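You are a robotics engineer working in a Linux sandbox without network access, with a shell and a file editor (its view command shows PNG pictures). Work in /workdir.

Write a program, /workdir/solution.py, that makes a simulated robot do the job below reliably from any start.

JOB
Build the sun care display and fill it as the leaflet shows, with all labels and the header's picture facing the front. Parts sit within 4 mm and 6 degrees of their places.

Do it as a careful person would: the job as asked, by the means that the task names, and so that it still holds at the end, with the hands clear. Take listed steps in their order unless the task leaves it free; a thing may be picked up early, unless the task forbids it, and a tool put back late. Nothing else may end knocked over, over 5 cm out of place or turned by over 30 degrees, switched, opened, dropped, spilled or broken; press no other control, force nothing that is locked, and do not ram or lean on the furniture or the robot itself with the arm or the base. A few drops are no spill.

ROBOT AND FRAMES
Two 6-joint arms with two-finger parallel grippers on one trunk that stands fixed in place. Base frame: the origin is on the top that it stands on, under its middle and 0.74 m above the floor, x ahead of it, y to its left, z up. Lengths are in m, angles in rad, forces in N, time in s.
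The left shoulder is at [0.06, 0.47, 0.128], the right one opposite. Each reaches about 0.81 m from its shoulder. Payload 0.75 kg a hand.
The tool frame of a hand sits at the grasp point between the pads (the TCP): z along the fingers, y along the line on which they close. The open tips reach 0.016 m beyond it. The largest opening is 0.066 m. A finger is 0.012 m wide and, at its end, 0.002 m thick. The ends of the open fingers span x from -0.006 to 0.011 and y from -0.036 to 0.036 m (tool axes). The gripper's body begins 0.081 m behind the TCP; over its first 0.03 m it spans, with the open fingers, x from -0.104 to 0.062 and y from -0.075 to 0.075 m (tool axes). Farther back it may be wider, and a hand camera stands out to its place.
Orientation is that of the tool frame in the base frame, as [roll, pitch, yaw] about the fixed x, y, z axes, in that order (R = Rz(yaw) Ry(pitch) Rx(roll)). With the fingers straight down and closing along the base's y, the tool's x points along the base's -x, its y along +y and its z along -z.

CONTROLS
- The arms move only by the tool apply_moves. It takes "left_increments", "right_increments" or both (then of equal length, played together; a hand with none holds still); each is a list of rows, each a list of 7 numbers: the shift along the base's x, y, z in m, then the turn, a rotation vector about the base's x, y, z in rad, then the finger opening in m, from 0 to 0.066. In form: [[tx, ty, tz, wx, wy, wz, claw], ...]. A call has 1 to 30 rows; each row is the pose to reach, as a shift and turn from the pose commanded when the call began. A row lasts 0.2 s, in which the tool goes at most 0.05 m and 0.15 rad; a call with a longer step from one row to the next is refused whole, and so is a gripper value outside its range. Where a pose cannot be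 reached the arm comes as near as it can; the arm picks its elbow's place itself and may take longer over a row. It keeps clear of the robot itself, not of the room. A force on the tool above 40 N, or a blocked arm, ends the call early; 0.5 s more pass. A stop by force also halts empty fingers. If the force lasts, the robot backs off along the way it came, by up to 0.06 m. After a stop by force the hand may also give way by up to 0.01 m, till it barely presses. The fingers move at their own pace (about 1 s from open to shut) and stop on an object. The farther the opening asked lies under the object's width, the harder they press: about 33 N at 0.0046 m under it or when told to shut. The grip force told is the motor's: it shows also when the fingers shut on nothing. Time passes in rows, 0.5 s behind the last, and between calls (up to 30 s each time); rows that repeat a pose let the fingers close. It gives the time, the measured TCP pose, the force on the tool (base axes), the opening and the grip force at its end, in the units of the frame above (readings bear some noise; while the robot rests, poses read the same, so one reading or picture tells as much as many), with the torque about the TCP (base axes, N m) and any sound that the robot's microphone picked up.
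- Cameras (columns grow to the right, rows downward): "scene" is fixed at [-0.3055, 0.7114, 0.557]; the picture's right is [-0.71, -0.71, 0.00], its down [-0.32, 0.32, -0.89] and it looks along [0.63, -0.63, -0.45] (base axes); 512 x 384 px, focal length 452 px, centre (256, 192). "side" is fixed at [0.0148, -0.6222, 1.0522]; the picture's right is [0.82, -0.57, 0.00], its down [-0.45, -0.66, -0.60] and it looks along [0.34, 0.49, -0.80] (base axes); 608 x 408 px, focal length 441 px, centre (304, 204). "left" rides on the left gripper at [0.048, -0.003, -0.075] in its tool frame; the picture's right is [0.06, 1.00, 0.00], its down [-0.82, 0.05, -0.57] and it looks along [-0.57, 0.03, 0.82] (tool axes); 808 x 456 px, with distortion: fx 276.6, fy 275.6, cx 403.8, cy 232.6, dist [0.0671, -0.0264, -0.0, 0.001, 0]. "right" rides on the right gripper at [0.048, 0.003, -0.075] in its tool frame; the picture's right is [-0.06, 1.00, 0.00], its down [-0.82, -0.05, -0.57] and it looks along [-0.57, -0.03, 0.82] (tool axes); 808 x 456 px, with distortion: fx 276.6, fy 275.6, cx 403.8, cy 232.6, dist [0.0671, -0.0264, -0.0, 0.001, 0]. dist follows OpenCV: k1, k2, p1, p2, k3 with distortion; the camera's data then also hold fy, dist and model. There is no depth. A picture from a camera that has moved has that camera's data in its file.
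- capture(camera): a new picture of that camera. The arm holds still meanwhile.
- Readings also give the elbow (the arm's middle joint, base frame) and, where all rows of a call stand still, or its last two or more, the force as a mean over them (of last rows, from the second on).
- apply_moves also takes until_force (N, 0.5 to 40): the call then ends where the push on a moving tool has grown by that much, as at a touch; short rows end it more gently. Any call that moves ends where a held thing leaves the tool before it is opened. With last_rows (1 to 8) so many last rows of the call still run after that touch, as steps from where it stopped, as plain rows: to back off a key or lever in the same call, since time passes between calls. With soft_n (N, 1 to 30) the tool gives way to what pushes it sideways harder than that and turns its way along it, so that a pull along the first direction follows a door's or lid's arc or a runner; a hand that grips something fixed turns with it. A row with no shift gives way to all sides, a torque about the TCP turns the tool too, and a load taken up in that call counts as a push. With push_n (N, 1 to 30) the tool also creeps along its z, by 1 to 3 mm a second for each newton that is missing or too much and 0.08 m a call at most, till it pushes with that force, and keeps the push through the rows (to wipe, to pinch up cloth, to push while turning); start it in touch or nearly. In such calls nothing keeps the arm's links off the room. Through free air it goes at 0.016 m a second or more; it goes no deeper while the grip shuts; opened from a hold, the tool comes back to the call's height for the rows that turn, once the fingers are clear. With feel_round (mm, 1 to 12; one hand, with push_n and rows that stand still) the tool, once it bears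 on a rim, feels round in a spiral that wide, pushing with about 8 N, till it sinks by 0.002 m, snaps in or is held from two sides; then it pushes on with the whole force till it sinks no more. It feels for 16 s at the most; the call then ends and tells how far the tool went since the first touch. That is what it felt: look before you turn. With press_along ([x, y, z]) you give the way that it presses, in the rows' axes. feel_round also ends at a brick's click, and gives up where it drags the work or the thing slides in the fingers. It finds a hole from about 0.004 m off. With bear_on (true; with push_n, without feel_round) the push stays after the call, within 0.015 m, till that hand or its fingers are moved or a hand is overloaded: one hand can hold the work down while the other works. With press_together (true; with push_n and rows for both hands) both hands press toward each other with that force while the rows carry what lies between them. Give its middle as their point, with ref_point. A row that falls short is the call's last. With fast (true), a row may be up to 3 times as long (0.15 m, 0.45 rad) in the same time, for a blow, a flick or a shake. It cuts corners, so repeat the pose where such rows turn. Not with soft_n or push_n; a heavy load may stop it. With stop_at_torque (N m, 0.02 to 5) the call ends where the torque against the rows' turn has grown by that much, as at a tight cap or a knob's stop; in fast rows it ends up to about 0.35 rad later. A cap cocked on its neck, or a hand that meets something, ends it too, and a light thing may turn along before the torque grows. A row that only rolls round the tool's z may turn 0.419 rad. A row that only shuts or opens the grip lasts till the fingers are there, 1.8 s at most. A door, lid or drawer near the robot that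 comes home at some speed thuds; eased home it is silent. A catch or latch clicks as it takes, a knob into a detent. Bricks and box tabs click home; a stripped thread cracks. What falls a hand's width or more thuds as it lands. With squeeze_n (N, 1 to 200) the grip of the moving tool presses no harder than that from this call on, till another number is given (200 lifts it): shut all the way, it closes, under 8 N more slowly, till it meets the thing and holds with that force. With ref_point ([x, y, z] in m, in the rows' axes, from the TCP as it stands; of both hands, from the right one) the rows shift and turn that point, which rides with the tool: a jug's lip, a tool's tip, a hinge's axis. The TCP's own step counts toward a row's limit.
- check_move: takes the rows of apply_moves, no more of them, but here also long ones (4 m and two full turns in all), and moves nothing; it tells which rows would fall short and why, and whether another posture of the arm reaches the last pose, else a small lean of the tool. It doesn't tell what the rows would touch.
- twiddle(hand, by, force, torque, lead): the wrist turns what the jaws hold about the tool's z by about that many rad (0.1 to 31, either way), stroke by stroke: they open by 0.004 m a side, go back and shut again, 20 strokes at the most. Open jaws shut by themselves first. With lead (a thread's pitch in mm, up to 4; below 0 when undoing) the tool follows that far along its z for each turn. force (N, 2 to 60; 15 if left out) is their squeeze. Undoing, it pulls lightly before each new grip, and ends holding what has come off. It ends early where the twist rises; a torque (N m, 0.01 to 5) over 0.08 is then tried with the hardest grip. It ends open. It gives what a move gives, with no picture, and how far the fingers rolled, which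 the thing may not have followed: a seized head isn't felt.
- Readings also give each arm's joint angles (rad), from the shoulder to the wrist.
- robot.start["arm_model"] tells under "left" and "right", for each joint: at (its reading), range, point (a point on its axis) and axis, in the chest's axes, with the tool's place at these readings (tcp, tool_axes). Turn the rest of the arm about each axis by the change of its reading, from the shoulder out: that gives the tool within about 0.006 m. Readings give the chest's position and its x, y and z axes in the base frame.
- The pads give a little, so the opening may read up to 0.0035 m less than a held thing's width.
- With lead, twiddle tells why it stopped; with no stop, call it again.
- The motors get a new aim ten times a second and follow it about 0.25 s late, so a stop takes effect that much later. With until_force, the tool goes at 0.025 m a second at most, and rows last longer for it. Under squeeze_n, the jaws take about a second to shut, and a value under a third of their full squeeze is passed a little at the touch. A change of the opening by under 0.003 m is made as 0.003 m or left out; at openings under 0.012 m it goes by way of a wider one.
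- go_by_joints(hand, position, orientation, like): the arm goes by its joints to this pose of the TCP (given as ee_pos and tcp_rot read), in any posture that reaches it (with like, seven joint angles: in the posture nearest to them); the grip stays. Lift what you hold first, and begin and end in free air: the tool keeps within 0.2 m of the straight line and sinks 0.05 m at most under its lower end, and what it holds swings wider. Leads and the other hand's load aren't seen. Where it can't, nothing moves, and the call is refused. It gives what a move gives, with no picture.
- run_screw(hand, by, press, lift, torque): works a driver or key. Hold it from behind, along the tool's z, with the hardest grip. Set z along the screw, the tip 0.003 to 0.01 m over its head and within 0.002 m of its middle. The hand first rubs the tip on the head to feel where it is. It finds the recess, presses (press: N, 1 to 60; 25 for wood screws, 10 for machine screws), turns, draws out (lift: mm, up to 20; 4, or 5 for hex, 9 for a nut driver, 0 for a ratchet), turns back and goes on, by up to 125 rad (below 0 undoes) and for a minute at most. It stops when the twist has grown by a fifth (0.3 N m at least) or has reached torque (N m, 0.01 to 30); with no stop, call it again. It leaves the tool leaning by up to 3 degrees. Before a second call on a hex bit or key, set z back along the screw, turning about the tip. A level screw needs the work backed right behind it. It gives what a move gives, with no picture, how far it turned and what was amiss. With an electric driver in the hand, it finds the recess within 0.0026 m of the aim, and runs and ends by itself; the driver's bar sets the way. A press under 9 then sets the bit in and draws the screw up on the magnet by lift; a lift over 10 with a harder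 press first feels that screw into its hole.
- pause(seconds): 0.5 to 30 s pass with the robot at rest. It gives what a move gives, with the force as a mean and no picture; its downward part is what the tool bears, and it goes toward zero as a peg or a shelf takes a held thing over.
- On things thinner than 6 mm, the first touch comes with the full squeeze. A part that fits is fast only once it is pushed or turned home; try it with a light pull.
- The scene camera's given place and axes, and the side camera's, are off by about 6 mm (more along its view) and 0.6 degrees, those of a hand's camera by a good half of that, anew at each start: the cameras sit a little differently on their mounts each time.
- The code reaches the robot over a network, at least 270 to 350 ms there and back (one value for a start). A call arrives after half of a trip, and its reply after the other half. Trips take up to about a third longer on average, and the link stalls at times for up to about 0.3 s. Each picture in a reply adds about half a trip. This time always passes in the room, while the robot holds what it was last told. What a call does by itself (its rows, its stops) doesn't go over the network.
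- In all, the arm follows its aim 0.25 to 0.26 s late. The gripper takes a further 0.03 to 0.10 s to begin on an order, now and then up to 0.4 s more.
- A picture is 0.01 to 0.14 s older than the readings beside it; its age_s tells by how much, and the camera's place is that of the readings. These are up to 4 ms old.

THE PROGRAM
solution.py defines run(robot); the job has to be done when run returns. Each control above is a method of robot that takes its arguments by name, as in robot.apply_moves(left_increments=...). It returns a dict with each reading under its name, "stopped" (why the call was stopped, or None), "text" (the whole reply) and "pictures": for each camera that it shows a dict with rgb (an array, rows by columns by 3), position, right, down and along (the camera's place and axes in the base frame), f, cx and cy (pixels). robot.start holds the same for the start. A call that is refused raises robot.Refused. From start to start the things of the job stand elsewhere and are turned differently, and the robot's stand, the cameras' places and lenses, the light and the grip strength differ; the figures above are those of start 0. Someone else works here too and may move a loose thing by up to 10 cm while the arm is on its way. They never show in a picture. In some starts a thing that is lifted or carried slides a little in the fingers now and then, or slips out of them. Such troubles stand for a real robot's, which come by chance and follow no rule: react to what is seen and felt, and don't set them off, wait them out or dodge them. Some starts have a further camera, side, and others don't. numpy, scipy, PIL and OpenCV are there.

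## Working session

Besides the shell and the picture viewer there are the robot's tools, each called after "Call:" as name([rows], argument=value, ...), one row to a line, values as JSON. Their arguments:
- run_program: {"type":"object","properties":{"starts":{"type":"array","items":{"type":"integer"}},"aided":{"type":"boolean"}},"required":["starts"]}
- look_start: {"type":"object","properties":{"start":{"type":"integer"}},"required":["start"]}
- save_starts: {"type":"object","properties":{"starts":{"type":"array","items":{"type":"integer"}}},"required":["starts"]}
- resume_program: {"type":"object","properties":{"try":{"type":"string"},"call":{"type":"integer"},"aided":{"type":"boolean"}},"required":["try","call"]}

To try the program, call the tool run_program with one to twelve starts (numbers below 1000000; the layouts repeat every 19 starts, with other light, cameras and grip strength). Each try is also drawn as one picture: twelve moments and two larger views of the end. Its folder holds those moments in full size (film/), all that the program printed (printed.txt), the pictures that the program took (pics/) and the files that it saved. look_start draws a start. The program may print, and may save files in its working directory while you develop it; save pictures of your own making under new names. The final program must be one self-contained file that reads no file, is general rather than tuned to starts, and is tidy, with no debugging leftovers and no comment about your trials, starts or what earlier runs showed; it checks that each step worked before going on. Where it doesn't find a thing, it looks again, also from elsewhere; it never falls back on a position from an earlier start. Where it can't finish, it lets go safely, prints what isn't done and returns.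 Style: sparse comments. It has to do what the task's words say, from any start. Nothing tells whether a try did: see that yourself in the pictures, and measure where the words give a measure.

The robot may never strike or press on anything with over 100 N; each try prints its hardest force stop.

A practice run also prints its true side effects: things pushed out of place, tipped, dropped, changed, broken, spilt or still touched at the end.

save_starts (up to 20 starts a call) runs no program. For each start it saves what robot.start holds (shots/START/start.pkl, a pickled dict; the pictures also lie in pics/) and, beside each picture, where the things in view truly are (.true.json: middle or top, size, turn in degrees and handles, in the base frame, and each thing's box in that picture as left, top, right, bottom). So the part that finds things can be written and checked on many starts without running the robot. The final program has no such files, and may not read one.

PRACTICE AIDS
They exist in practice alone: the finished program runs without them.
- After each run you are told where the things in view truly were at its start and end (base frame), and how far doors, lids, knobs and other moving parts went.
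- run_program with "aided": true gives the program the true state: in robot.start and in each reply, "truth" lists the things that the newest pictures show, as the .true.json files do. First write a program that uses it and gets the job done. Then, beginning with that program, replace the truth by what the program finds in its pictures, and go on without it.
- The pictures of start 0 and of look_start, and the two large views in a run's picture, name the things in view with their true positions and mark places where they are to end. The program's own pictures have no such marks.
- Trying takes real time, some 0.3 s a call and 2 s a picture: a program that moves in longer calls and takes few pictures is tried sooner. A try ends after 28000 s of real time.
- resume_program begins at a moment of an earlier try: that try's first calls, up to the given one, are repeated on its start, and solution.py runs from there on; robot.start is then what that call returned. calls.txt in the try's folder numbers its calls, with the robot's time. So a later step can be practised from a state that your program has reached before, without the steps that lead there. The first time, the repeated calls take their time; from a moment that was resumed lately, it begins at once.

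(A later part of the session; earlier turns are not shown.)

```bash
cd /workdir; cat src/j_hands.py src/k_job.py
```

```text
# ---------------------------------------------------------------- handling things

PRESS = 0.004
# How far a thing may have slid in the fingers: at rest, after a push, and at worst.
SLIDES = spread([0.3, 0.1, 0.4], [0.2, 0.5, 0.2]), spread([0.8, 0.2, 1.2], [0.6, 1.5, 0.6]), spread([4, 0.3, 7], [2, 9, 3])


class Hands(Planner):
    def grasp(self, arm, thing, grip):
        kind, width, root, planned = thing.kind, grip["width"], thing.parent or thing, thing.T

        def tool(back):
            return backed_off(thing.T @ grip["pose"], back)

        def confirm():
            root.loosen(BUMPED * (root.parent is None))
            seen = self.look(arm, *dict.fromkeys((root, thing)))[1]
            moved = offset(planned, thing.T)
            turned = np.linalg.norm(moved[3:5] if kind.round else moved[3:])
            if seen[-1] is False or np.linalg.norm(moved[:3]) > 0.008 or turned > 10 * DEG:
                raise Trouble(f"the {kind.name} is not where it was")

        self.park(arm.other)
        self.go(arm, arm.solve(tool(BACK)))
        confirm()
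        arm.line(tool(0.03), jaw=width + 2 * SLACK + 0.01 * (kind is HEADER))
        confirm()
        arm.settle(tool(0.03), PAD, (1.8, 1.8, 3))
        arm.line(tool(0), speed=0.15)
        if self.look(arm, thing)[1][0] is False:
            raise Trouble(f"the {kind.name} is not between the fingers")
        arm.settle(tool(0), PAD, (1.2, 1.2, 1.5))
        if kind in (SUPPORT, TOPPER) and not thing.standing:
            arm.line(shifted(tool(0), -0.003 * UP), speed=0.06, free=False)
        arm.set_jaw(0, squeeze_n=kind.squeeze)
        if not max(width - 0.006, 0.001) < arm.gap < min(width + 0.006, OPEN - 0.002):
            raise Trouble(f"the fingers did not close on the {kind.name}")
        # Closing centres the thing and squares it with the pads.
        held = self.belief.relate(arm.wrist, thing)[0]
        spot = apply(held @ grip["pose"], PAD)
        held = pose(spot * [1, 0, 1], turn(np.cross(held[:3, :3] @ grip["pose"][:3, 1], Y_AXIS))) @ pose(-spot) @ held
        A = adjoint(inv(held) @ pose(PAD))
        thing.put(arm.wrist, held, A @ spread([1, 0.5, 1], [1.5, 2.5, 2]) @ A.T + 12 * SPIN * kind.round)
        arm.load, arm.grip, thing.depth, thing.lost = thing, grip, 0.0, None

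    def pick(self, arm, thing, grip):
        below, rise = thing.parent, thing.T[:3, 2] * (thing.depth + HOVER + 0.005) if thing.depth else UP * 0.02
        self.grasp(arm, thing, grip)
        arm.line(shifted(arm.tool, rise), speed=0.15)
        self.check_hold(arm, also=[below] if below else [])

    def drag(self, thing):
        """Draws a flat or fallen thing into the open."""
        arm, way, tool = self.plan_drag(thing)
        spot = inv(thing.T) @ tool
        self.park(arm.other)
        self.park(arm)
        arm.set_jaw(0, squeeze_n=10)
        self.go(arm, arm.solve(shifted(tool, 0.04 * UP)))
        if self.look(arm, thing)[1][0] is False:
            raise Trouble(f"the {thing.kind.name} is not where it was")
        tool = pose(apply(thing.T, spot[:3, 3]), tool[:3, :3])
        arm.line(shifted(tool, 0.008 * UP), speed=0.15)
        arm.line(*(shifted(tool, way * share - PRESS * UP) for share in (0, 1)), speed=0.08, free=False)
        thing.put(None, shifted(thing.T, way), spread([8, 8, 3], 8))
        arm.line(shifted(tool, way + 0.04 * UP), speed=0.2)

    def check_hold(self, arm, watcher=None, also=(), pressed=False):
        """Sees how a thing lies in the fingers, which it may have slid in."""
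        thing = arm.load
        if not arm.holding:
            raise Trouble(f"the {thing.kind.name} has slipped out")
        A = adjoint(inv(thing.local) @ pose(PAD))
        view = self.look(watcher or arm, *also)[0]
        thing.loosen(A @ SLIDES[pressed] @ A.T + SPIN * thing.kind.round)
        return self.track(view, thing, A @ SLIDES[2] @ A.T)

    def withdraw(self, arm, gap):
        arm.set_jaw(gap + 0.012)
        if Room(arm, self.bodies()).clearance(arm.q, hand_balls(OPEN))[0][0] < 0.03:
            arm.line(backed_off(arm.tool, BACK), speed=0.25)
        arm.set_jaw(OPEN)

    def let_go(self, arm, seat=None):
        thing, arm.load = arm.load, None
        seat.receive(thing) if seat else thing.hang_on(None)
        thing.tried = []
        self.withdraw(arm, arm.gap)

    def put_down(self, arm, place):
        thing = arm.load

        def tool(height):
            return shifted(place, UP * height) @ inv(thing.local)

        def height():
            return apply(thing.T, thing.kind.shape.corners)[:, 2].min()

        self.go(arm, arm.solve(tool(HOVER + 0.006)))
        self.check_hold(arm)
        arm.line(tool(0.005), speed=0.15)
        for press in (0.001, 0.003, 0.005):
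            before = height()
            arm.line(tool(-press), speed=0.06, free=False)
            if height() < 0.001 or before - 0.0005 < height() < 0.003:
                break
        self.let_go(arm)
        thing.put(None, *((upright(thing.T, 0), ON_TABLE) if thing.standing else (thing.T, spread(3, 5))))

    def enter(self, arm, seat, local, way, measure):
        """Sets a corner of the held thing's foot into its hole, slides it against the walls and rights it."""
        thing = arm.load

        def tool(*step):
            return seat.parent.T @ local @ pose(UP * seat.depth) @ entry(thing.kind, way, *step) @ inv(thing.local)

        def depths():
            return seat.depth - apply(inv(seat.parent.T @ local) @ thing.T, thing.kind.sole)[:, 2]

        def press(*steps):
            arm.line(*(tool(*step) for step in steps), speed=0.06, free=False)
            measure(arm.other, True)

        arm.line(tool(-0.006), speed=0.15)
        measure(arm)
        measure(arm.other)
        arm.settle(tool(-0.006), thing.local[:3, 3], (1.5, 1.5, 4))
        press((PRESS - 0.001,), (PRESS + 0.001, 1, np.array([1, -1.3])))
        for k in range(4):
            if depths().min() > 0.001:
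                break
            if k == 3 or depths().max() < 0.0015 and (k or not way.any()):
                return False
            press((max(depths().max(), 0) + PRESS + 0.001 * (k + 1), [1, 0.5], np.array([-1 - k / 2, -0.5])))
        stalls = 0
        while stalls < 4 and depths().mean() < seat.depth - 0.0012 - 0.0004 * stalls:
            before = depths().mean()
            goal = min(before + 0.014, seat.depth + 0.002 + 0.0005 * stalls)
            press(*[(goal, k / 4, -k / 2) for k in (1, -1) if stalls > 1], (goal, 0, 0))
            stalls = stalls + 1 if depths().mean() < before + 0.002 else 0
        beside = np.hypot(*offset(seat.parent.T @ local, thing.T)[:2])
        return depths().mean() > seat.depth - 0.003 and beside < 0.0035 and not seat.parent.missed

    def ways(self, arm, seat, local):
        """The ways to tip the held thing into its hole that the arm has room for, the roomiest first."""
        thing, found = arm.load, []
        room, mouth = Room(arm, self.bodies([thing], arm)), seat.parent.T @ local @ pose(UP * seat.depth)
        for way in WAYS:
            tools = [mouth @ entry(thing.kind, way, depth, 1.15) @ inv(thing.local) for depth in (-0.007, 0.008)]
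            q = angles(np.array(tools), arm.shoulder)
            gap = room.clearance(q, hand_balls(arm.gap))[0].min() if within(q).all() else 0
            if gap > 0.002:
                found.append((-min(gap, 0.008), len(found), way))
        return [np.zeros(2)] * (not thing.kind.snug or not found) + [way for *_, way in sorted(found)]

    def insert(self, arm, seat, local):
        """Puts the held thing into a seat while the other hand's camera watches."""
        thing, parent, watcher = arm.load, seat.parent, arm.other
        keys = thing.kind.sole * ([0, 0, 1] if thing.kind.round else 1)
        keys = np.vstack([keys, keys + 0.03 * UP])
        around = [parent.parent, parent] if parent.parent else [parent]

        def tool(height):
            return parent.T @ local @ pose(UP * (seat.depth + height)) @ inv(thing.local)

        def measure(camera, pressed=False):
            return self.check_hold(arm, camera, around, pressed)

        def post_watcher():
            seated = tool(-seat.depth)
            avoid = [body for T in (seated, backed_off(seated, BACK)) for body in arm_bodies(arm, arm.nearest(T))]
            for attempt in range(4):
                q = self.viewpoint(watcher, thing, parent, keys, avoid=avoid)
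                if q is not None and self.go(watcher, q, needed=False) and measure(watcher) and not parent.missed:
                    if attempt or np.diag(self.belief.doubt(parent, thing))[:2].max() < (0.45 * MM) ** 2:
                        return

        self.go(arm, arm.solve(tool(HOVER)))
        around[0].loosen(BUMPED / 4)
        measure(arm)
        for attempt in range(9):
            if attempt % 3 == 0 or parent.missed:
                post_watcher()
            if parent.missed:
                raise Trouble(f"the {parent.kind.name} is not where it was")
            ways = self.ways(arm, seat, local)
            if self.enter(arm, seat, local, ways[attempt % len(ways)], measure):
                break
            arm.line(shifted(arm.tool, UP * max(tool(0.008)[2, 3] - arm.tool[2, 3], 0.008)), speed=0.1)
        else:
            raise Trouble(f"the {thing.kind.name} does not go in")
        if parent is self.header:
            self.plumb(arm)
        self.let_go(arm, seat)
        thing.loosen(IN_SLOT)
        thing.missed = not any([self.look(camera, *around, thing)[1][-1] for camera in (watcher, arm)])

    def lean(self):
        return offset(self.plinth.T, self.header.T)[3]

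    def sight_header(self, arm, avoid=()):
        """Brings a camera to where it shows best how the header leans."""
        header, topper = self.seats[3:5]
        self.header.put(self.plinth, header.local @ pose(R=rx(self.lean())), spread([0.6, 0.3, 0.2], [1.3, 0.05, 0.15]))
        if not self.topper.held:
            self.topper.put(self.header, topper.local, spread([0.7, 0.4, 0.3], [1, 0.5, 0.5]))
        q = self.viewpoint(arm, self.header, self.plinth, np.outer((0, 0.2), UP), avoid)
        if q is not None:
            self.go(arm, q, needed=False)

    def plumb(self, arm):
        """Stands the header upright by the held topper, since it has play in its slot."""
        self.sight_header(arm.other, arm_bodies(arm, arm.nearest(backed_off(arm.tool, BACK))))
        for _ in range(4):
            self.check_hold(arm, arm.other, (self.plinth, self.header), True)
            if abs(self.lean()) < 0.25 * DEG:
                return
            arm.line(shifted(arm.tool, self.header.T[:3, 1] * 0.2 * self.lean()), speed=0.08)

    def set_aside(self, arm):
        """Puts a held thing where it can be taken anew."""
        thing = arm.load
        arm.line(shifted(arm.tool, UP * 0.03), speed=0.15)
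        self.check_hold(arm)
        grip = np.array([(inv(thing.local), arm.gap, 0)], GRIP)
        seat = next(seat for seat in self.seats if seat.thing is thing)
        _, _, _, goal, local = self.plan(seat, True, {arm: (grip, np.zeros(1))})
        self.insert(arm, goal, local) if goal else self.put_down(arm, local)

    def lower(self, arm):
        """Sets a held thing on whatever is below it."""
        drop = apply(arm.load.T, arm.load.kind.hull)[:, 2].min() + PRESS
        path = [arm.nearest(shifted(arm.tool, -UP * drop * share)) for share in np.linspace(0.05, 1, 20)]
        arm.anchor()
        arm.play([arm.command(q, 0) for q in path if within(q)], until_force=12)
        self.let_go(arm)

    def free_hands(self):
        for arm in self.arms:
            if arm.load:
                arm.set_jaw(0)
            if arm.holding:
                self.set_aside(arm)
            elif arm.load:
                thing, arm.load = arm.load, None
                thing.hang_on(None)
                self.withdraw(arm, arm.grip["width"])
                thing.known, thing.fallen, thing.lost = False, True, thing.middle
            elif arm.jaw < OPEN:
                self.withdraw(arm, arm.gap)


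# ---------------------------------------------------------------- the job

class Job(Hands):
    def __init__(self, robot):
        super().__init__(robot)
        self.done = []

    def search(self, thing, views, near=None):
        if near is not None and self.found_seated(thing, views):
            return True
        kept = [t for t in self.things if t.home and t.home.parent is thing and (t.parent is thing or self.table is None)]
        if thing is self.stand:
            found = kept and super().search(self.header, views)
            if found:
                thing.put(None, upright(self.header.T, 0), ON_TABLE)
                thing.known, thing.missed = True, False
        else:
            found = super().search(thing, views, near)
        for t in kept if found else ():
            t.put(thing, t.home.local, IN_SLOT)
            t.known, t.missed, t.depth = True, False, t.home.depth
        return found

    def found_seated(self, thing, views):
        """Whether a lost thing shows in its seat, or in the slot that it came from."""
        yaw = yaw_of(thing.T)
        for seat in [s for s in (*self.seats, thing.home) if s and s.thing is thing]:
            T = pose((seat.parent.T @ seat.local)[:3, 3], rz(yaw))
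            fits = [self.fit_at(view, thing.kind, T, 4 * IN_SLOT) for view in views]
            if sum(1 for fit in fits if fit and fit.share > 0.75) > max(1, fits.count(False)):
                thing.put(seat.parent, inv(seat.parent.T) @ T, 4 * IN_SLOT + 100 * SPIN * thing.kind.round)
                seat.receive(thing)
                thing.known, thing.missed, thing.fallen = True, False, False
                return True
        return False

    def take_stock(self):
        views = []
        for arm in self.arms:
            arm.follow([arm.q - [0, 0.22, 0, 0, 0, 0]], 0.6, OPEN)
        for arm in self.arms:
            self.go(arm, self.survey_pose(arm, 0, 0.3, 0, 0))
            self.calibrate(arm)
        for arm in self.arms:
            views += self.survey(arm, SURVEY[arm.hand])
            self.park(arm)
        parts = [self.holder, self.shelf, *(seat.thing for seat in self.seats[5:])]
        for attempt in range(5):
            for thing in (self.stand, *self.scenery, *parts):
                if self.plinth.known and not thing.known:
                    self.search(thing, views)
            missing = [t for t in (self.plinth, self.stand, *parts) if not t.known]
            if not missing:
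                feet = [t.middle for t in (self.stand, *parts)] + [arm.shoulder for arm in self.arms]
                self.table = Solid([[x, y, z] for x, y, _ in feet for z in (-1, 1)])
                return
            arm = self.left if (missing[0] in (self.holder, self.stand)) != (attempt == 2) else self.right
            views += self.survey(arm, self.rng.uniform([-20, 0.18, -30, 0], [70, 0.48, 140, 20], (4, 4)))
            self.park(arm)
        raise Trouble("not found: " + ", ".join(t.kind.name for t in missing))

    def inspect(self, thing):
        """Looks at a thing from near by until its place and its front are known. Returns the last picture."""
        misses = 0
        for attempt in range(10):
            if not thing.known:
                self.relocate(thing)
            root, arm = thing.parent or thing, self.left if thing.middle[1] > 0.03 else self.right
            arm = arm.other if attempt % 4 == 3 else arm
            self.park(arm.other)
            root.loosen(BUMPED * (root.parent is None))
            q = self.viewpoint(arm, thing)
            if q is None or not self.go(arm, q, needed=False):
                continue
            view, seen = self.look(arm, *dict.fromkeys((root, thing)))
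            if seen[-1] and (thing.oriented or attempt > (1 if thing.faced or not thing.standing else 4)):
                self.watch(view, thing)
                return view
            misses = misses + 1 if seen[-1] is False or seen[-1] is None and seen[0] is False else 0
            if misses > (thing.parent is not None and seen[0] is not False):
                self.relocate(root if seen[0] is False and root.parent is None else thing)
                misses = 0
        raise Trouble(f"the {thing.kind.name} cannot be made out")

    def find_strays(self):
        """Finds the things again that were dropped, or that were not seen where they had been."""
        for thing in sorted(self.things, key=lambda t: t.known):
            if thing not in self.scenery and (thing.missed or not thing.known):
                thing.missed = False
                self.inspect(thing)

    def install(self, seat, aside=False):
        thing, trouble, self.patience = seat.thing, "it does not sit right", PATIENCE
        for _ in range(16):
            try:
                self.free_hands()
                self.find_strays()
                self.inspect(thing)
                if seat.filled():
                    return
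                self.find_strays()
                _, arm, grip, goal, local = self.plan(seat, aside)
                thing.failed.append((arm, grip))
                self.pick(arm, thing, grip)
                self.insert(arm, goal, local) if goal else self.put_down(arm, local)
                thing.failed.clear()
                if aside or seat.filled() and thing.oriented:
                    return
            except Trouble as error:
                trouble = error
                loose = not thing.held and not thing.depth
                if isinstance(error, NoGrip) and loose and (thing.kind is SHELF or not thing.standing):
                    with suppress(Trouble):
                        self.drag(thing)
        raise Trouble(f"the {thing.kind.name} is not in its place: {trouble}")

    def review(self):
        """Looks the display over once more. Returns the seats that are not filled as they should be."""
        seats = self.seats[4:]
        unseen = [seat.thing for seat in seats]
        for thing in unseen:
            thing.loosen(IN_SLOT + 3 * SPIN * thing.kind.round)
            thing.faced = thing.kind not in (CARTON, *TUBES)
        while unseen:
            view = self.inspect(unseen.pop())
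            unseen = [thing for thing in unseen if not (self.track(view, thing) and thing.oriented)]
        return [seat for seat in seats if not seat.filled()]

    def header_leans(self):
        for arm, limit in zip(self.arms, (0.35, 0.55)):
            self.park(arm.other)
            self.sight_header(arm)
            self.look(arm, self.plinth, self.header, self.topper)
            if abs(self.lean()) < limit * DEG:
                return False
        return True

    def straighten(self):
        """Rights the header if it has come to lean, leaving the topper on it."""
        for _ in range(4):
            if not self.header_leans():
                return
            takes = self.takes(self.topper, self.rooms(self.topper))
            arm = min(self.arms, key=lambda a: takes[a][1].min(initial=np.inf))
            for grip in takes[arm][0][:1]:
                self.topper.failed.append((arm, grip))
                with suppress(Trouble):
                    self.grasp(arm, self.topper, grip)
                    self.plumb(arm)
            self.let_go(arm, self.seats[4]) if arm.load else self.free_hands()
        raise Trouble("the header keeps leaning")

    def work(self):
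        self.take_stock()
        for seat in self.seats[len(self.done):]:
            if seat.thing is self.header:
                for later in self.seats[5:]:
                    if self.gets_shut_in(later):
                        self.install(later, aside=True)
            self.install(seat)
            self.done.append(seat)
        for seat in self.review():
            self.done.remove(seat)
            self.install(seat)
            self.done.append(seat)
        self.straighten()

    def leave(self):
        for attempt in range(4):
            try:
                for arm in self.arms:
                    if arm.holding and attempt > 1:
                        self.lower(arm)
                self.free_hands()
                for arm in self.arms:
                    self.park(arm)
                return
            except Trouble as trouble:
                print("While clearing the hands:", trouble)


def run(robot):
    job = Job(robot)
    try:
        job.work()
    except Trouble as trouble:
        left = [seat.thing.kind.name for seat in job.seats if seat not in job.done]
        print(f"Stopped because {trouble}. Not done:", ", ".join(left) or "the last check")
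    job.leave()
```

Call:
resume_program(try="024_start53", call=196, aided=true)

```text
start 53: the program ran to its end; ended at 697 s after 65 calls; force stops 0; side effects: none; picture: runs/026_start53/film.png
truly, at the start (base frame, m): shelf support middle [0.444, 0.38, 0.044], turned -102.0 degrees; shelf support middle [0.432, 0.321, 0.044], turned -102.0 degrees; display shelf middle [0.326, -0.407, 0.007], turned -164.0 degrees; header board middle [0.579, 0.128, 0.108], turned -90.0 degrees; sun topper middle [0.412, 0.228, 0.04], turned -102.0 degrees; yellow tester tube middle [0.501, -0.426, 0.056], turned -86.0 degrees; orange tester tube middle [0.422, -0.261, 0.056], turned -135.0 degrees; blue tester tube middle [0.494, -0.528, 0.056], turned -27.0 degrees; green tester bottle middle [0.511, -0.246, 0.044], turned 39.0 degrees; white tester bottle middle [0.572, -0.092, 0.044], turned 8.0 degrees; cooling mask carton middle [0.127, -0.22, 0.041], turned -74.0 degrees; lip balm stick middle [0.353, -0.215, 0.035], turned -60.0 degrees; lip balm stick middle [0.201, 0.033, 0.035], turned -58.0 degrees; display plinth middle [0.335, -0.02, 0.013], turned -90.0 degrees; slotted part holder middle [0.426, 0.292, 0.011], turned -102.0 degrees; slotted board holder middle [0.583, 0.128, 0.011], turned -90.0 degrees
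truly, at the end (base frame, m): shelf support middle [0.363, -0.138, 0.048], turned -90.0 degrees; shelf support middle [0.363, 0.098, 0.048], turned 90.0 degrees; display shelf middle [0.363, -0.02, 0.073], turned -90.0 degrees; header board middle [0.405, -0.02, 0.109], turned -90.0 degrees; sun topper middle [0.405, -0.02, 0.211], turned -90.0 degrees; yellow tester tube middle [0.501, -0.426, 0.056], turned -86.0 degrees; orange tester tube middle [0.422, -0.261, 0.056], turned -135.0 degrees; blue tester tube middle [0.494, -0.528, 0.056], turned -27.0 degrees; green tester bottle middle [0.511, -0.246, 0.044], turned 39.0 degrees; white tester bottle middle [0.572, -0.092, 0.044], turned 8.0 degrees; cooling mask carton middle [0.127, -0.22, 0.041], turned -74.0 degrees; lip balm stick middle [0.353, -0.215, 0.035], turned -60.0 degrees; lip balm stick middle [0.201, 0.033, 0.035], turned -58.0 degrees; display plinth middle [0.335, -0.02, 0.013], turned -90.0 degrees; slotted board holder middle [0.582, 0.129, 0.011], turned -90.0 degrees; slotted part holder middle [0.422, 0.292, 0.011], turned -101.0 degrees
TROUBLE:1 ENTER:1 RELOCATE:1 left the:0 INDUCED:1 DRAG:0 calls 261 pics 109 t 695 cpu 40 done 5
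```

```bash
cd /workdir; echo '{}' > tmp/cfg.json; cp -r src tmp/src_026; ./build.sh; cat src/a_base.py src/b_shape.py src/c_see.py
```

```text
"""Builds the sun care display and fills it, steering both arms by their hand cameras."""
from contextlib import suppress

import cv2
import numpy as np
from scipy.spatial import ConvexHull
from scipy.spatial.transform import Rotation

UP = np.array([0.0, 0.0, 1.0])
DEG = np.pi / 180
MM = 0.001
UNITS = np.repeat([MM, DEG], 3)


class Trouble(Exception):
    """A step did not work out."""


# ---------------------------------------------------------------- poses

def rx(a):
    c, s = np.cos(a), np.sin(a)
    return np.array([[1, 0, 0], [0, c, -s], [0, s, c]])


def ry(a):
    c, s = np.cos(a), np.sin(a)
    return np.array([[c, 0, s], [0, 1, 0], [-s, 0, c]])


def rz(a):
    c, s = np.cos(a), np.sin(a)
    return np.array([[c, -s, 0], [s, c, 0], [0, 0, 1]])


def turn(vector):
    return cv2.Rodrigues(np.array(vector, float))[0]


def turn_of(R):
    return Rotation.from_matrix(R[:3, :3]).as_rotvec()


def pose(p=(0, 0, 0), R=None):
    T = np.eye(4)
    T[:3, 3] = p
    if R is not None:
        T[:3, :3] = R
    return T


def inv(T):
    return pose(-T[:3, 3] @ T[:3, :3], T[:3, :3].T)


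def apply(T, points):
    return np.asarray(points) @ T[:3, :3].T + T[:3, 3]


def apply_all(poses, points):
    return points @ poses[:, :3, :3].transpose(0, 2, 1) + poses[:, None, :3, 3]


def nudge(x):
    """The pose of a small shift x[:3] and turn x[3:]."""
    return pose(x[:3], turn(x[3:]))


def offset(A, B):
    """The x for which A @ nudge(x) is B."""
    D = inv(A) @ B
    return np.r_[D[:3, 3], turn_of(D)]


def shifted(T, by):
    return pose(T[:3, 3] + by, T[:3, :3])


def between(A, B, share):
    return A @ nudge(offset(A, B) * share)


def adjoint(T):
    """Carries a nudge of the frame T over to the frame in which T is given."""
    R, p = T[:3, :3], T[:3, 3]
    return np.block([[R, np.cross(p, R.T).T], [np.zeros((3, 3)), R]])


def spread(shift, angle):
    """A covariance of nudges from deviations in mm and degrees."""
    return np.diag(np.r_[np.broadcast_to(shift, 3) * MM, np.broadcast_to(angle, 3) * DEG] ** 2)


def unit(v):
    return v / np.maximum(np.linalg.norm(v, axis=-1, keepdims=True), 1e-12)


def wrap(a):
    return (a + np.pi) % (2 * np.pi) - np.pi


def yaw_of(T):
    return np.arctan2(T[1, 0] - T[0, 1], T[0, 0] + T[1, 1])


def lean_of(T):
    return np.arccos(np.clip(T[2, 2], -1, 1))


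def upright(T, z=None):
    return pose([T[0, 3], T[1, 3], T[2, 3] if z is None else z], rz(yaw_of(T)))


def pointing(heading, lean=0.0, flip=False):
    """Tool axes with the fingers leaning from straight down toward a heading."""
    return rz(heading) @ ry(np.pi - lean) @ rz(np.pi * flip)


# ---------------------------------------------------------------- shapes

class Solid:
    """A convex body."""

    def __init__(self, corners):
        self.corners = np.array(corners, float)
        self.planes = np.unique(np.round(ConvexHull(self.corners).equations, 6), axis=0)
        self.middle = (self.corners.min(0) + self.corners.max(0)) / 2
        self.radius = np.linalg.norm(self.corners - self.middle, axis=1).max()

    def distance(self, points):
        return (points @ self.planes[:, :3].T + self.planes[:, 3]).max(-1)

    def hides(self, eye, points, grow=0.0):
        at_eye = self.planes[:, :3] @ eye + self.planes[:, 3] - grow
        slope = (points - eye) @ self.planes[:, :3].T
        slope[np.abs(slope) < 1e-12] = 1e-12
        t = -at_eye / slope
        enter = np.where(slope < 0, t, 0).max(1)
        leave = np.where(slope > 0, t, 1).min(1)
        return np.maximum(enter, 0) < np.minimum(leave, 1)


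def lattice(xs, ys, zs):
    return np.array([[x, y, z] for x in xs for y in ys for z in zs], float)


def thinned(points, cell):
    return points[np.unique(np.round(points / cell), axis=0, return_index=True)[1]]


def rectangle(x0, x1, y0, y1, z):
    return np.array([[x0, y0, z], [x1, y0, z], [x1, y1, z], [x0, y1, z]], float)


def mirrored(half):
    return half + [(-x, z) for x, z in half[::-1]]


def ellipse(a, b, z, x=0.0, y=0.0, n=40):
    t = np.arange(n) * 2 * np.pi / n
    return np.c_[x + a * np.cos(t), y + b * np.sin(t), np.full(n, z)]


class Shape:
    """Points on a thing's edges with the two faces that meet there, and the bodies that fill it.

    Lengths are given in mm. The origin is under the middle, and -y is the front.
    """

    def __init__(self, step=3.0):
        self.step, self.rows, self.solids, self.round = step, [], [], False

    def edge(self, a, b, face, other, marked, dark=(0, 0, 0)):
        n = max(1, round(np.linalg.norm(b - a) / self.step))
        for share in (np.arange(n) + 0.5) / n:
            self.rows.append(np.r_[(a + (b - a) * share) * MM, unit(b - a), face, other, dark, marked])

    def skin(self, rings, marked=None):
        """The surface through rings that run counterclockwise about the way from the first to the last."""
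        rings = np.array(rings, float)
        ahead = np.roll(rings, -1, axis=1)
        faces = unit(np.cross(ahead[1:] - rings[:-1], rings[1:] - ahead[:-1]))
        way = np.broadcast_to(unit(rings[-1].mean(0) - rings[0].mean(0)), faces[:1].shape)
        stack = np.concatenate([-way, faces, way])
        for i, j in np.ndindex(rings.shape[:2]):
            sharp = stack[i, j] @ stack[i + 1, j] < 0.85
            self.edge(rings[i, j], ahead[i, j], stack[i, j], stack[i + 1, j], sharp if marked is None else i in marked)
            if i + 1 < len(rings):
                self.edge(rings[i, j], rings[i + 1, j], faces[i, j], faces[i, j - 1], faces[i, j] @ faces[i, j - 1] < 0.85)
        return self

    def fill(self, *rings):
        self.solids.append(Solid(np.vstack([r[::1 + len(r) // 21] for r in rings]) * MM))
        return self

    def box(self, x, y, z0, z1):
        rings = [rectangle(-x / 2, x / 2, -y / 2, y / 2, z) for z in (z0, z1)]
        return self.skin(rings).fill(*rings)

    def lathe(self, sections, marked=()):
        """A body of convex sections, each a list of (half width, half depth, height)."""
        self.skin([ellipse(*ring) for i, section in enumerate(sections) for ring in section[i > 0:]], marked)
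        for section in sections:
            self.fill(*(ellipse(*ring) for ring in section))
        return self

    def plate(self, outline, y0, y1):
        """A flat piece whose outline (x, z) runs counterclockwise as seen from the front."""
        return self.skin([[(x, y, z) for x, z in outline] for y in (y1, y0)])

    def hole(self, ring):
        for a, b in zip(ring, np.roll(ring, -1, axis=0)):
            self.edge(a, b, UP, UP, True, np.cross(UP, unit(b - a)))
        return self

    def done(self):
        rows = np.array(self.rows)
        self.points, self.along, self.face, self.other, self.dark = np.split(rows[:, :15], 5, axis=1)
        self.marked = rows[:, 15] > 0
        self.corners = np.vstack([s.corners for s in self.solids] or [self.points])
        self.low, self.high = self.corners.min(0), self.corners.max(0)
        self.middle = (self.low + self.high) / 2
        return self

    def distance(self, points):
        return np.min([solid.distance(points) for solid in self.solids], axis=0)

    def outline(self, eye):
        """Which points lie on an edge that shows toward an eye, and which of them on the silhouette."""
        sight = unit(eye - self.points)
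        a, b = (self.face * sight).sum(1), (self.other * sight).sum(1)
        rim = (a > 0) != (b > 0)
        return rim | (self.marked & (np.minimum(a, b) > 0.1)), rim


# ---------------------------------------------------------------- pictures

MOUNT = {hand: pose([0.048, -0.003 * side, -0.075], rz((90 - 3.4 * side) * DEG) @ rx(-35.1 * DEG))
         for hand, side in (("left", 1), ("right", -1))}

# hue, its tolerance, least and most saturation
COLOURS = {"yellow": (44, 7, 0.5, 1), "orange": (20, 10, 0.48, 1), "blue": (215, 11, 0.38, 1), "green": (121, 28, 0.22, 1),
           "teal": (192, 11, 0.4, 1), "sky": (196, 14, 0.2, 1), "lilac": (266, 22, 0.15, 1), "pink": (337, 16, 0.28, 0.68),
           "cream": (43, 11, 0.15, 0.48), "wood": (30, 8, 0.3, 0.68), "gold": (35, 15, 0.62, 1),
           "magenta": (335, 16, 0.7, 1), "pale": (0, 180, 0, 0.27)}


class View:
    """A hand camera's picture. Poses given to its methods are in the camera's frame."""

    def __init__(self, picture, lens=np.zeros(3)):
        self.rgb = np.ascontiguousarray(picture["rgb"][..., :3])
        self.light = cv2.GaussianBlur(np.uint16((np.arange(256) / 255) ** 2.1 * 255 * 256)[self.rgb], (0, 0), 0.6)
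        self.focal = np.array([picture["f"], picture.get("fy", picture["f"])]) * (1 + lens[0])
        self.centre = np.array([picture["cx"], picture["cy"]]) + lens[1:3]
        self.bend = np.array(picture.get("dist", np.zeros(5)), float)
        self.size = np.array(self.rgb.shape[1::-1])
        self.free = np.ones(self.rgb.shape[:2], np.uint8)
        self.ridges, self.paints, self.bare = None, None, self.free

    def smooth(self):
        return cv2.GaussianBlur(self.rgb.astype(np.float32), (0, 0), 0.6)

    def balanced(self):
        """The picture with the table taken as white."""
        image = self.smooth()
        pixels = image[::4, ::4][self.free[::4, ::4] > 0]
        pale = pixels[pixels.min(1) > 0.7 * pixels.max(1)]
        return image / np.float32(np.median(pale[pale.sum(1) >= np.median(pale.sum(1))], axis=0) + 0.1 if len(pale) else 200)

    def paint_map(self):
        """For each pixel two bits per colour, clear and faint."""
        if self.paints is None:
            h, s, v = cv2.split(cv2.cvtColor(self.balanced(), cv2.COLOR_RGB2HSV))
            self.paints = np.zeros(h.shape, np.uint32)
            for k, (hue, width, least, most) in enumerate(COLOURS.values()):
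                off = 180 - np.abs(np.abs(h - hue) - 180)
                clear = (off <= width) & (s >= least) & (s <= most) & (v > 0.2)
                faint = (off <= width + 4) & (s >= 0.45 * least) & (s <= most + 0.1) & (v > 0.1)
                self.paints |= (clear + 2 * faint.astype(np.uint32)) << 2 * k
        return self.paints

    def cover(self, clouds):
        """Leaves the outlines of these points out of the search for colours."""
        self.bare = self.free.copy() if clouds else self.free
        for points in clouds:
            if points[:, 2].min() > 0.02:
                hull = cv2.convexHull(np.clip(self.project(points), -5000, 5000).astype(np.int32))
                cv2.fillConvexPoly(self.bare, hull, 0)
                cv2.polylines(self.bare, [hull], True, 0, 9)

    def coloured(self, colour, points, faintly=False):
        """Which points show at all, and which of them in a colour."""
        pixels = self.project(points) + 0.5
        x, y = (np.clip(pixels[..., k], 0, self.size[k] - 1) for k in (0, 1))
        shown = (x == pixels[..., 0]) & (y == pixels[..., 1]) & (points[..., 2] > 0.03)
        spot = y.astype(int), x.astype(int)
        shown &= self.bare[spot] > 0
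        return shown, shown & (self.paint_map()[spot] >> 2 * list(COLOURS).index(colour) + faintly & 1 > 0)

    def project(self, points):
        n = points[..., :2] / np.maximum(points[..., 2:], 1e-3)
        x, y = n[..., 0], n[..., 1]
        r = np.minimum(x * x + y * y, 3.2)
        k1, k2, p1, p2 = self.bend[:4]
        g = 1 + k1 * r + k2 * r * r
        bent = np.stack([x * g + 2 * p1 * x * y + p2 * (r + 2 * x * x), y * g + p1 * (r + 2 * y * y) + 2 * p2 * x * y], -1)
        return bent * self.focal + self.centre

    def sample(self, pixels, image):
        grid = pixels.reshape(-1, pixels.shape[-2], 2).astype(np.float32)
        out = cv2.remap(image, grid, None, cv2.INTER_LINEAR, borderMode=cv2.BORDER_REPLICATE)
        return out.reshape(pixels.shape[:-1] + out.shape[2:])

    def sees(self, points, blockers=(), grow=0.0):
        """Which points lie in the picture, hidden neither by the fingers nor by blockers (pose, solids)."""
        pixels = self.project(points)
        ok = (points[:, 2] > 0.02) & (pixels > 3).all(1) & (pixels < self.size - 4).all(1)
        spot = pixels[ok].astype(int)
        ok[ok] = self.free[spot[:, 1], spot[:, 0]] > 0
        for X, solids in blockers:
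            back = inv(X)
            for solid in solids:
                middle = apply(X, solid.middle)
                near = np.flatnonzero(ok)
                near = near[np.linalg.norm(np.cross(unit(points[near]), middle), axis=1) < solid.radius + abs(grow)]
                if len(near):
                    ok[near] = ~solid.hides(back[:3, 3], apply(back, points[near]), grow)
        return ok

    def trace(self, shape, X, blockers=()):
        """The shape's visible edge points: index, pixel, normal, sign of the change in brightness along it."""
        index = np.flatnonzero(shape.outline(inv(X)[:3, 3])[0])
        points = apply(X, shape.points[index])
        ok = self.sees(points, [(X, shape.solids)], -0.5 * MM)
        ok[ok] = self.sees(points[ok], blockers, 0.8 * MM)
        index, points = index[ok], points[ok]
        pixels = self.project(points)
        run = self.project(points + 1e-4 * shape.along[index] @ X[:3, :3].T) - pixels
        ok = np.linalg.norm(run, axis=1) > 0.25e-4 * self.focal[0] / points[:, 2]
        normals = unit(run[:, ::-1] * [-1, 1])
        inward = self.project(points + 1e-4 * shape.dark[index] @ X[:3, :3].T) - pixels
        sign = -np.sign(np.round((inward * normals).sum(1), 9))
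        return index[ok], pixels[ok], normals[ok], sign[ok]

    def edges(self, pixels, normals, sign, reach):
        """For each point, how far along its normal the likeliest edge lies, and how strong that is."""
        steps = np.arange(-np.ceil(reach) - 1.5, np.ceil(reach) + 1.6, 0.5)
        grid = pixels[:, None] + steps[:, None] * normals[:, None]
        side = normals[:, None, ::-1] * [-1, 1]
        colours = sum(self.sample(grid + k * side, self.light) / 256 for k in (-1, 0, 1)) / 3
        change = colours[:, 2:] - colours[:, :-2]
        strength = np.linalg.norm(change, axis=2) * 40 / (colours.mean((1, 2))[:, None] + 12) ** 0.9
        strength[change.sum(2) * sign[:, None] < 0] = 0
        a, b, c = strength[:, :-2], strength[:, 1:-1], strength[:, 2:]
        where = steps[2:-2]
        score = np.where((b >= a) & (b > c), np.minimum(b, 25) * np.exp(-(where / reach) ** 2), 0)
        score *= self.sample(grid[:, 2:-2], self.free)
        pick = np.arange(len(pixels)), score.argmax(1)
        a, b, c = a[pick], b[pick], c[pick]
        return where[pick[1]] + 0.25 * np.clip((a - c) / np.minimum(a - 2 * b + c, -1e-6), -1, 1), b * (score[pick] > 0)

    def slopes(self, points, X, normals):
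        """How each point moves along its normal with a nudge of X."""
        c = apply(X, points)
        n = normals * self.focal / c[:, 2:]
        pull = np.c_[n, -(n * c[:, :2]).sum(1) / c[:, 2]] @ X[:3, :3]
        return np.c_[pull, np.cross(points, pull)]

    def refine(self, shape, X, expected, doubt, blockers=(), reaches=(5, 4, 3, 2, 1.5, 1.5)):
        """Pulls the shape onto the picture's edges, starting at X."""
        prior = np.linalg.inv(doubt)
        for reach in reaches:
            index, pixels, normals, sign = self.trace(shape, X, blockers)
            if len(index) < 12:
                return None
            gap, strength = self.edges(pixels, normals, sign, reach)
            J, away = self.slopes(shape.points[index], X, normals), offset(X, expected)
            J[:, 5] *= not shape.round
            trust = np.clip((strength - 2.5) / 8, 0, 1) * min(1.0, 40 / len(index)) / 0.5 ** 2
            x = np.zeros(6)
            for _ in range(4):
                w = trust / (1 + ((gap - J @ x) / (0.35 * reach)) ** 2) ** 2
                x = np.linalg.solve(J.T @ (J * w[:, None]) + prior, J.T @ (w * gap) + prior @ away)
            X = X @ nudge(x)
        left = gap - J @ x
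        J = np.c_[J, ((pixels - self.centre) * normals).sum(1), normals]
        hit = (strength > 3.5) & (np.abs(left) < 0.9)
        return Fit(X, J.T @ (J * w[:, None]), J.T @ (w * left), hit, (x - away) @ prior @ (x - away))

    def ridge_maps(self):
        """Edge strength by direction, at half size and widened a little."""
        if self.ridges is None:
            image = self.smooth()
            gx, gy = (cv2.Sobel(image, cv2.CV_32F, *d, scale=1 / 8) for d in ((1, 0), (0, 1)))
            gain = 100 / (image.mean(2) + 60) * self.free
            xx, xy, yy = (cv2.blur((a * b).sum(2), (3, 3)) for a, b in ((gx, gx), (gx, gy), (gy, gy)))
            maps = []
            for a in np.arange(8) * np.pi / 8:
                across = np.maximum(np.cos(a) ** 2 * xx + np.sin(2 * a) * xy + np.sin(a) ** 2 * yy, 0)
                ridge = np.clip((np.sqrt(across) - 1.5 * np.sqrt(np.maximum(xx + yy - across, 0))) * gain / 8, 0, 1)
                maps.append(cv2.GaussianBlur(cv2.dilate(ridge, np.ones((3, 3))), (0, 0), 1.5)[::2, ::2])
            self.ridges = np.pad(np.uint8(np.array(maps) * 255), ((0, 0), (1, 1), (1, 1)))
        return self.ridges

    def ridge(self, pixels, runs):
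        """How much of an edge there is at pixels, running in given directions."""
        maps = self.ridge_maps()
        facing = np.round(np.arctan2(runs[..., 0], -runs[..., 1]) * 8 / np.pi).astype(int) % 8
        spot = np.clip(np.round(pixels / 2).astype(int) + 1, 0, np.array(maps.shape[:0:-1]) - 1)
        return maps[facing, spot[..., 1], spot[..., 0]] / 255

    def find(self, shape, expected, doubt, blockers=()):
        """The best fit of the shape within the doubt about its expected pose."""
        index, pixels, normals, _ = self.trace(shape, expected, blockers)
        if len(index) < 12:
            return None
        index, pixels, normals = (v[::1 + len(index) // 160] for v in (index, pixels, normals))
        points = shape.points[index]
        J = self.slopes(points, expected, normals)
        root = np.linalg.cholesky(doubt)
        sizes, ways = np.linalg.eigh((J @ root).T @ (J @ root) / len(J))
        starts = [expected]
        if sizes.sum() > 1.5 ** 2:
            flow = np.stack([self.slopes(points, expected, np.eye(2)[k] + 0 * normals) @ root for k in (0, 1)], 1)
            rng = np.random.default_rng(0)
            tries = rng.normal(size=(int(np.clip(40 * np.prod(np.sqrt(np.maximum(sizes / 4, 1))), 300, 20000)), 6))
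            for shrink in (0.3, 0.12, 0):
                score = self.ridge(pixels + np.einsum("nij,kj->kni", flow, tries), normals[:, ::-1] * [-1, 1]).mean(1)
                score -= 0.004 * (tries ** 2).sum(1)
                tries = tries[np.argsort(-score)]
                best = []
                for t in tries[:400]:
                    if len(best) < 12 and all(((t - b) @ ways) ** 2 @ sizes > 3 ** 2 for b in best):
                        best.append(t)
                tries = np.vstack([best, np.repeat(best, 120, 0) + rng.normal(size=(120 * len(best), 6)) * shrink])
            starts += [expected @ nudge(root @ t) for t in best[:4]]
        fits = [self.refine(shape, X, expected, doubt, blockers) for X in starts]
        return max((f for f in fits if f), key=lambda f: f.merit, default=None)


class Fit:
    """A shape's pose in a camera's frame, with what the picture tells about that pose and the lens."""

    def __init__(self, X, info, pull, hit, surprise):
        self.X, self.info, self.pull, self.surprise = X, info, pull, surprise
        self.count, self.share = int(hit.sum()), float(hit.mean())
        self.merit = self.count / (len(hit) + 20) - 0.002 * surprise


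def finger_edges(gap):
    shape = Shape(1.5)
    for s in (-1, 1):
        near, outer, far, root, knee = (np.array([x, s * (gap / 2 / MM + y), z]) for x, y, z in (
            (8.6, 0, 15.8), (8.6, 2.1, 15.8), (-0.9, 0, 15.8), (-19.6, 5.2, -34.7), (17, 19, -24.7)))
        shape.edge(near, far, UP, -UP, True, (0, s, 0))
        shape.edge(far, root, UP, -UP, True, (0, s, 0))
        shape.edge(outer, knee, UP, -UP, True, (-1, 0, 0))
    shape.done().outline = lambda eye: (shape.marked, shape.marked)
    return shape


def mask_fingers(view, mount, gap):
    for s in (-1, 1):
        for piece in ([(8.6, 0, 15.8), (8.6, 2.1, 15.8), (-0.9, 0, 15.8), (-32, 8.6, -68), (20, 25, -40), (0, 40, -62)],
                      [(21.5, 12, -36), (21.5, 40, -36), (21.5, 70, -36), (0, 70, -66), (-20, 12, -66)]):
            corners = (np.array(piece) + [0, gap / 2 / MM, 0]) * [1, s, 1] * MM
            hull = cv2.convexHull(np.round(view.project(apply(inv(mount), corners))).astype(np.int32))
            cv2.fillConvexPoly(view.free, hull, 0)
            cv2.polylines(view.free, [hull], True, 0, 7)
```

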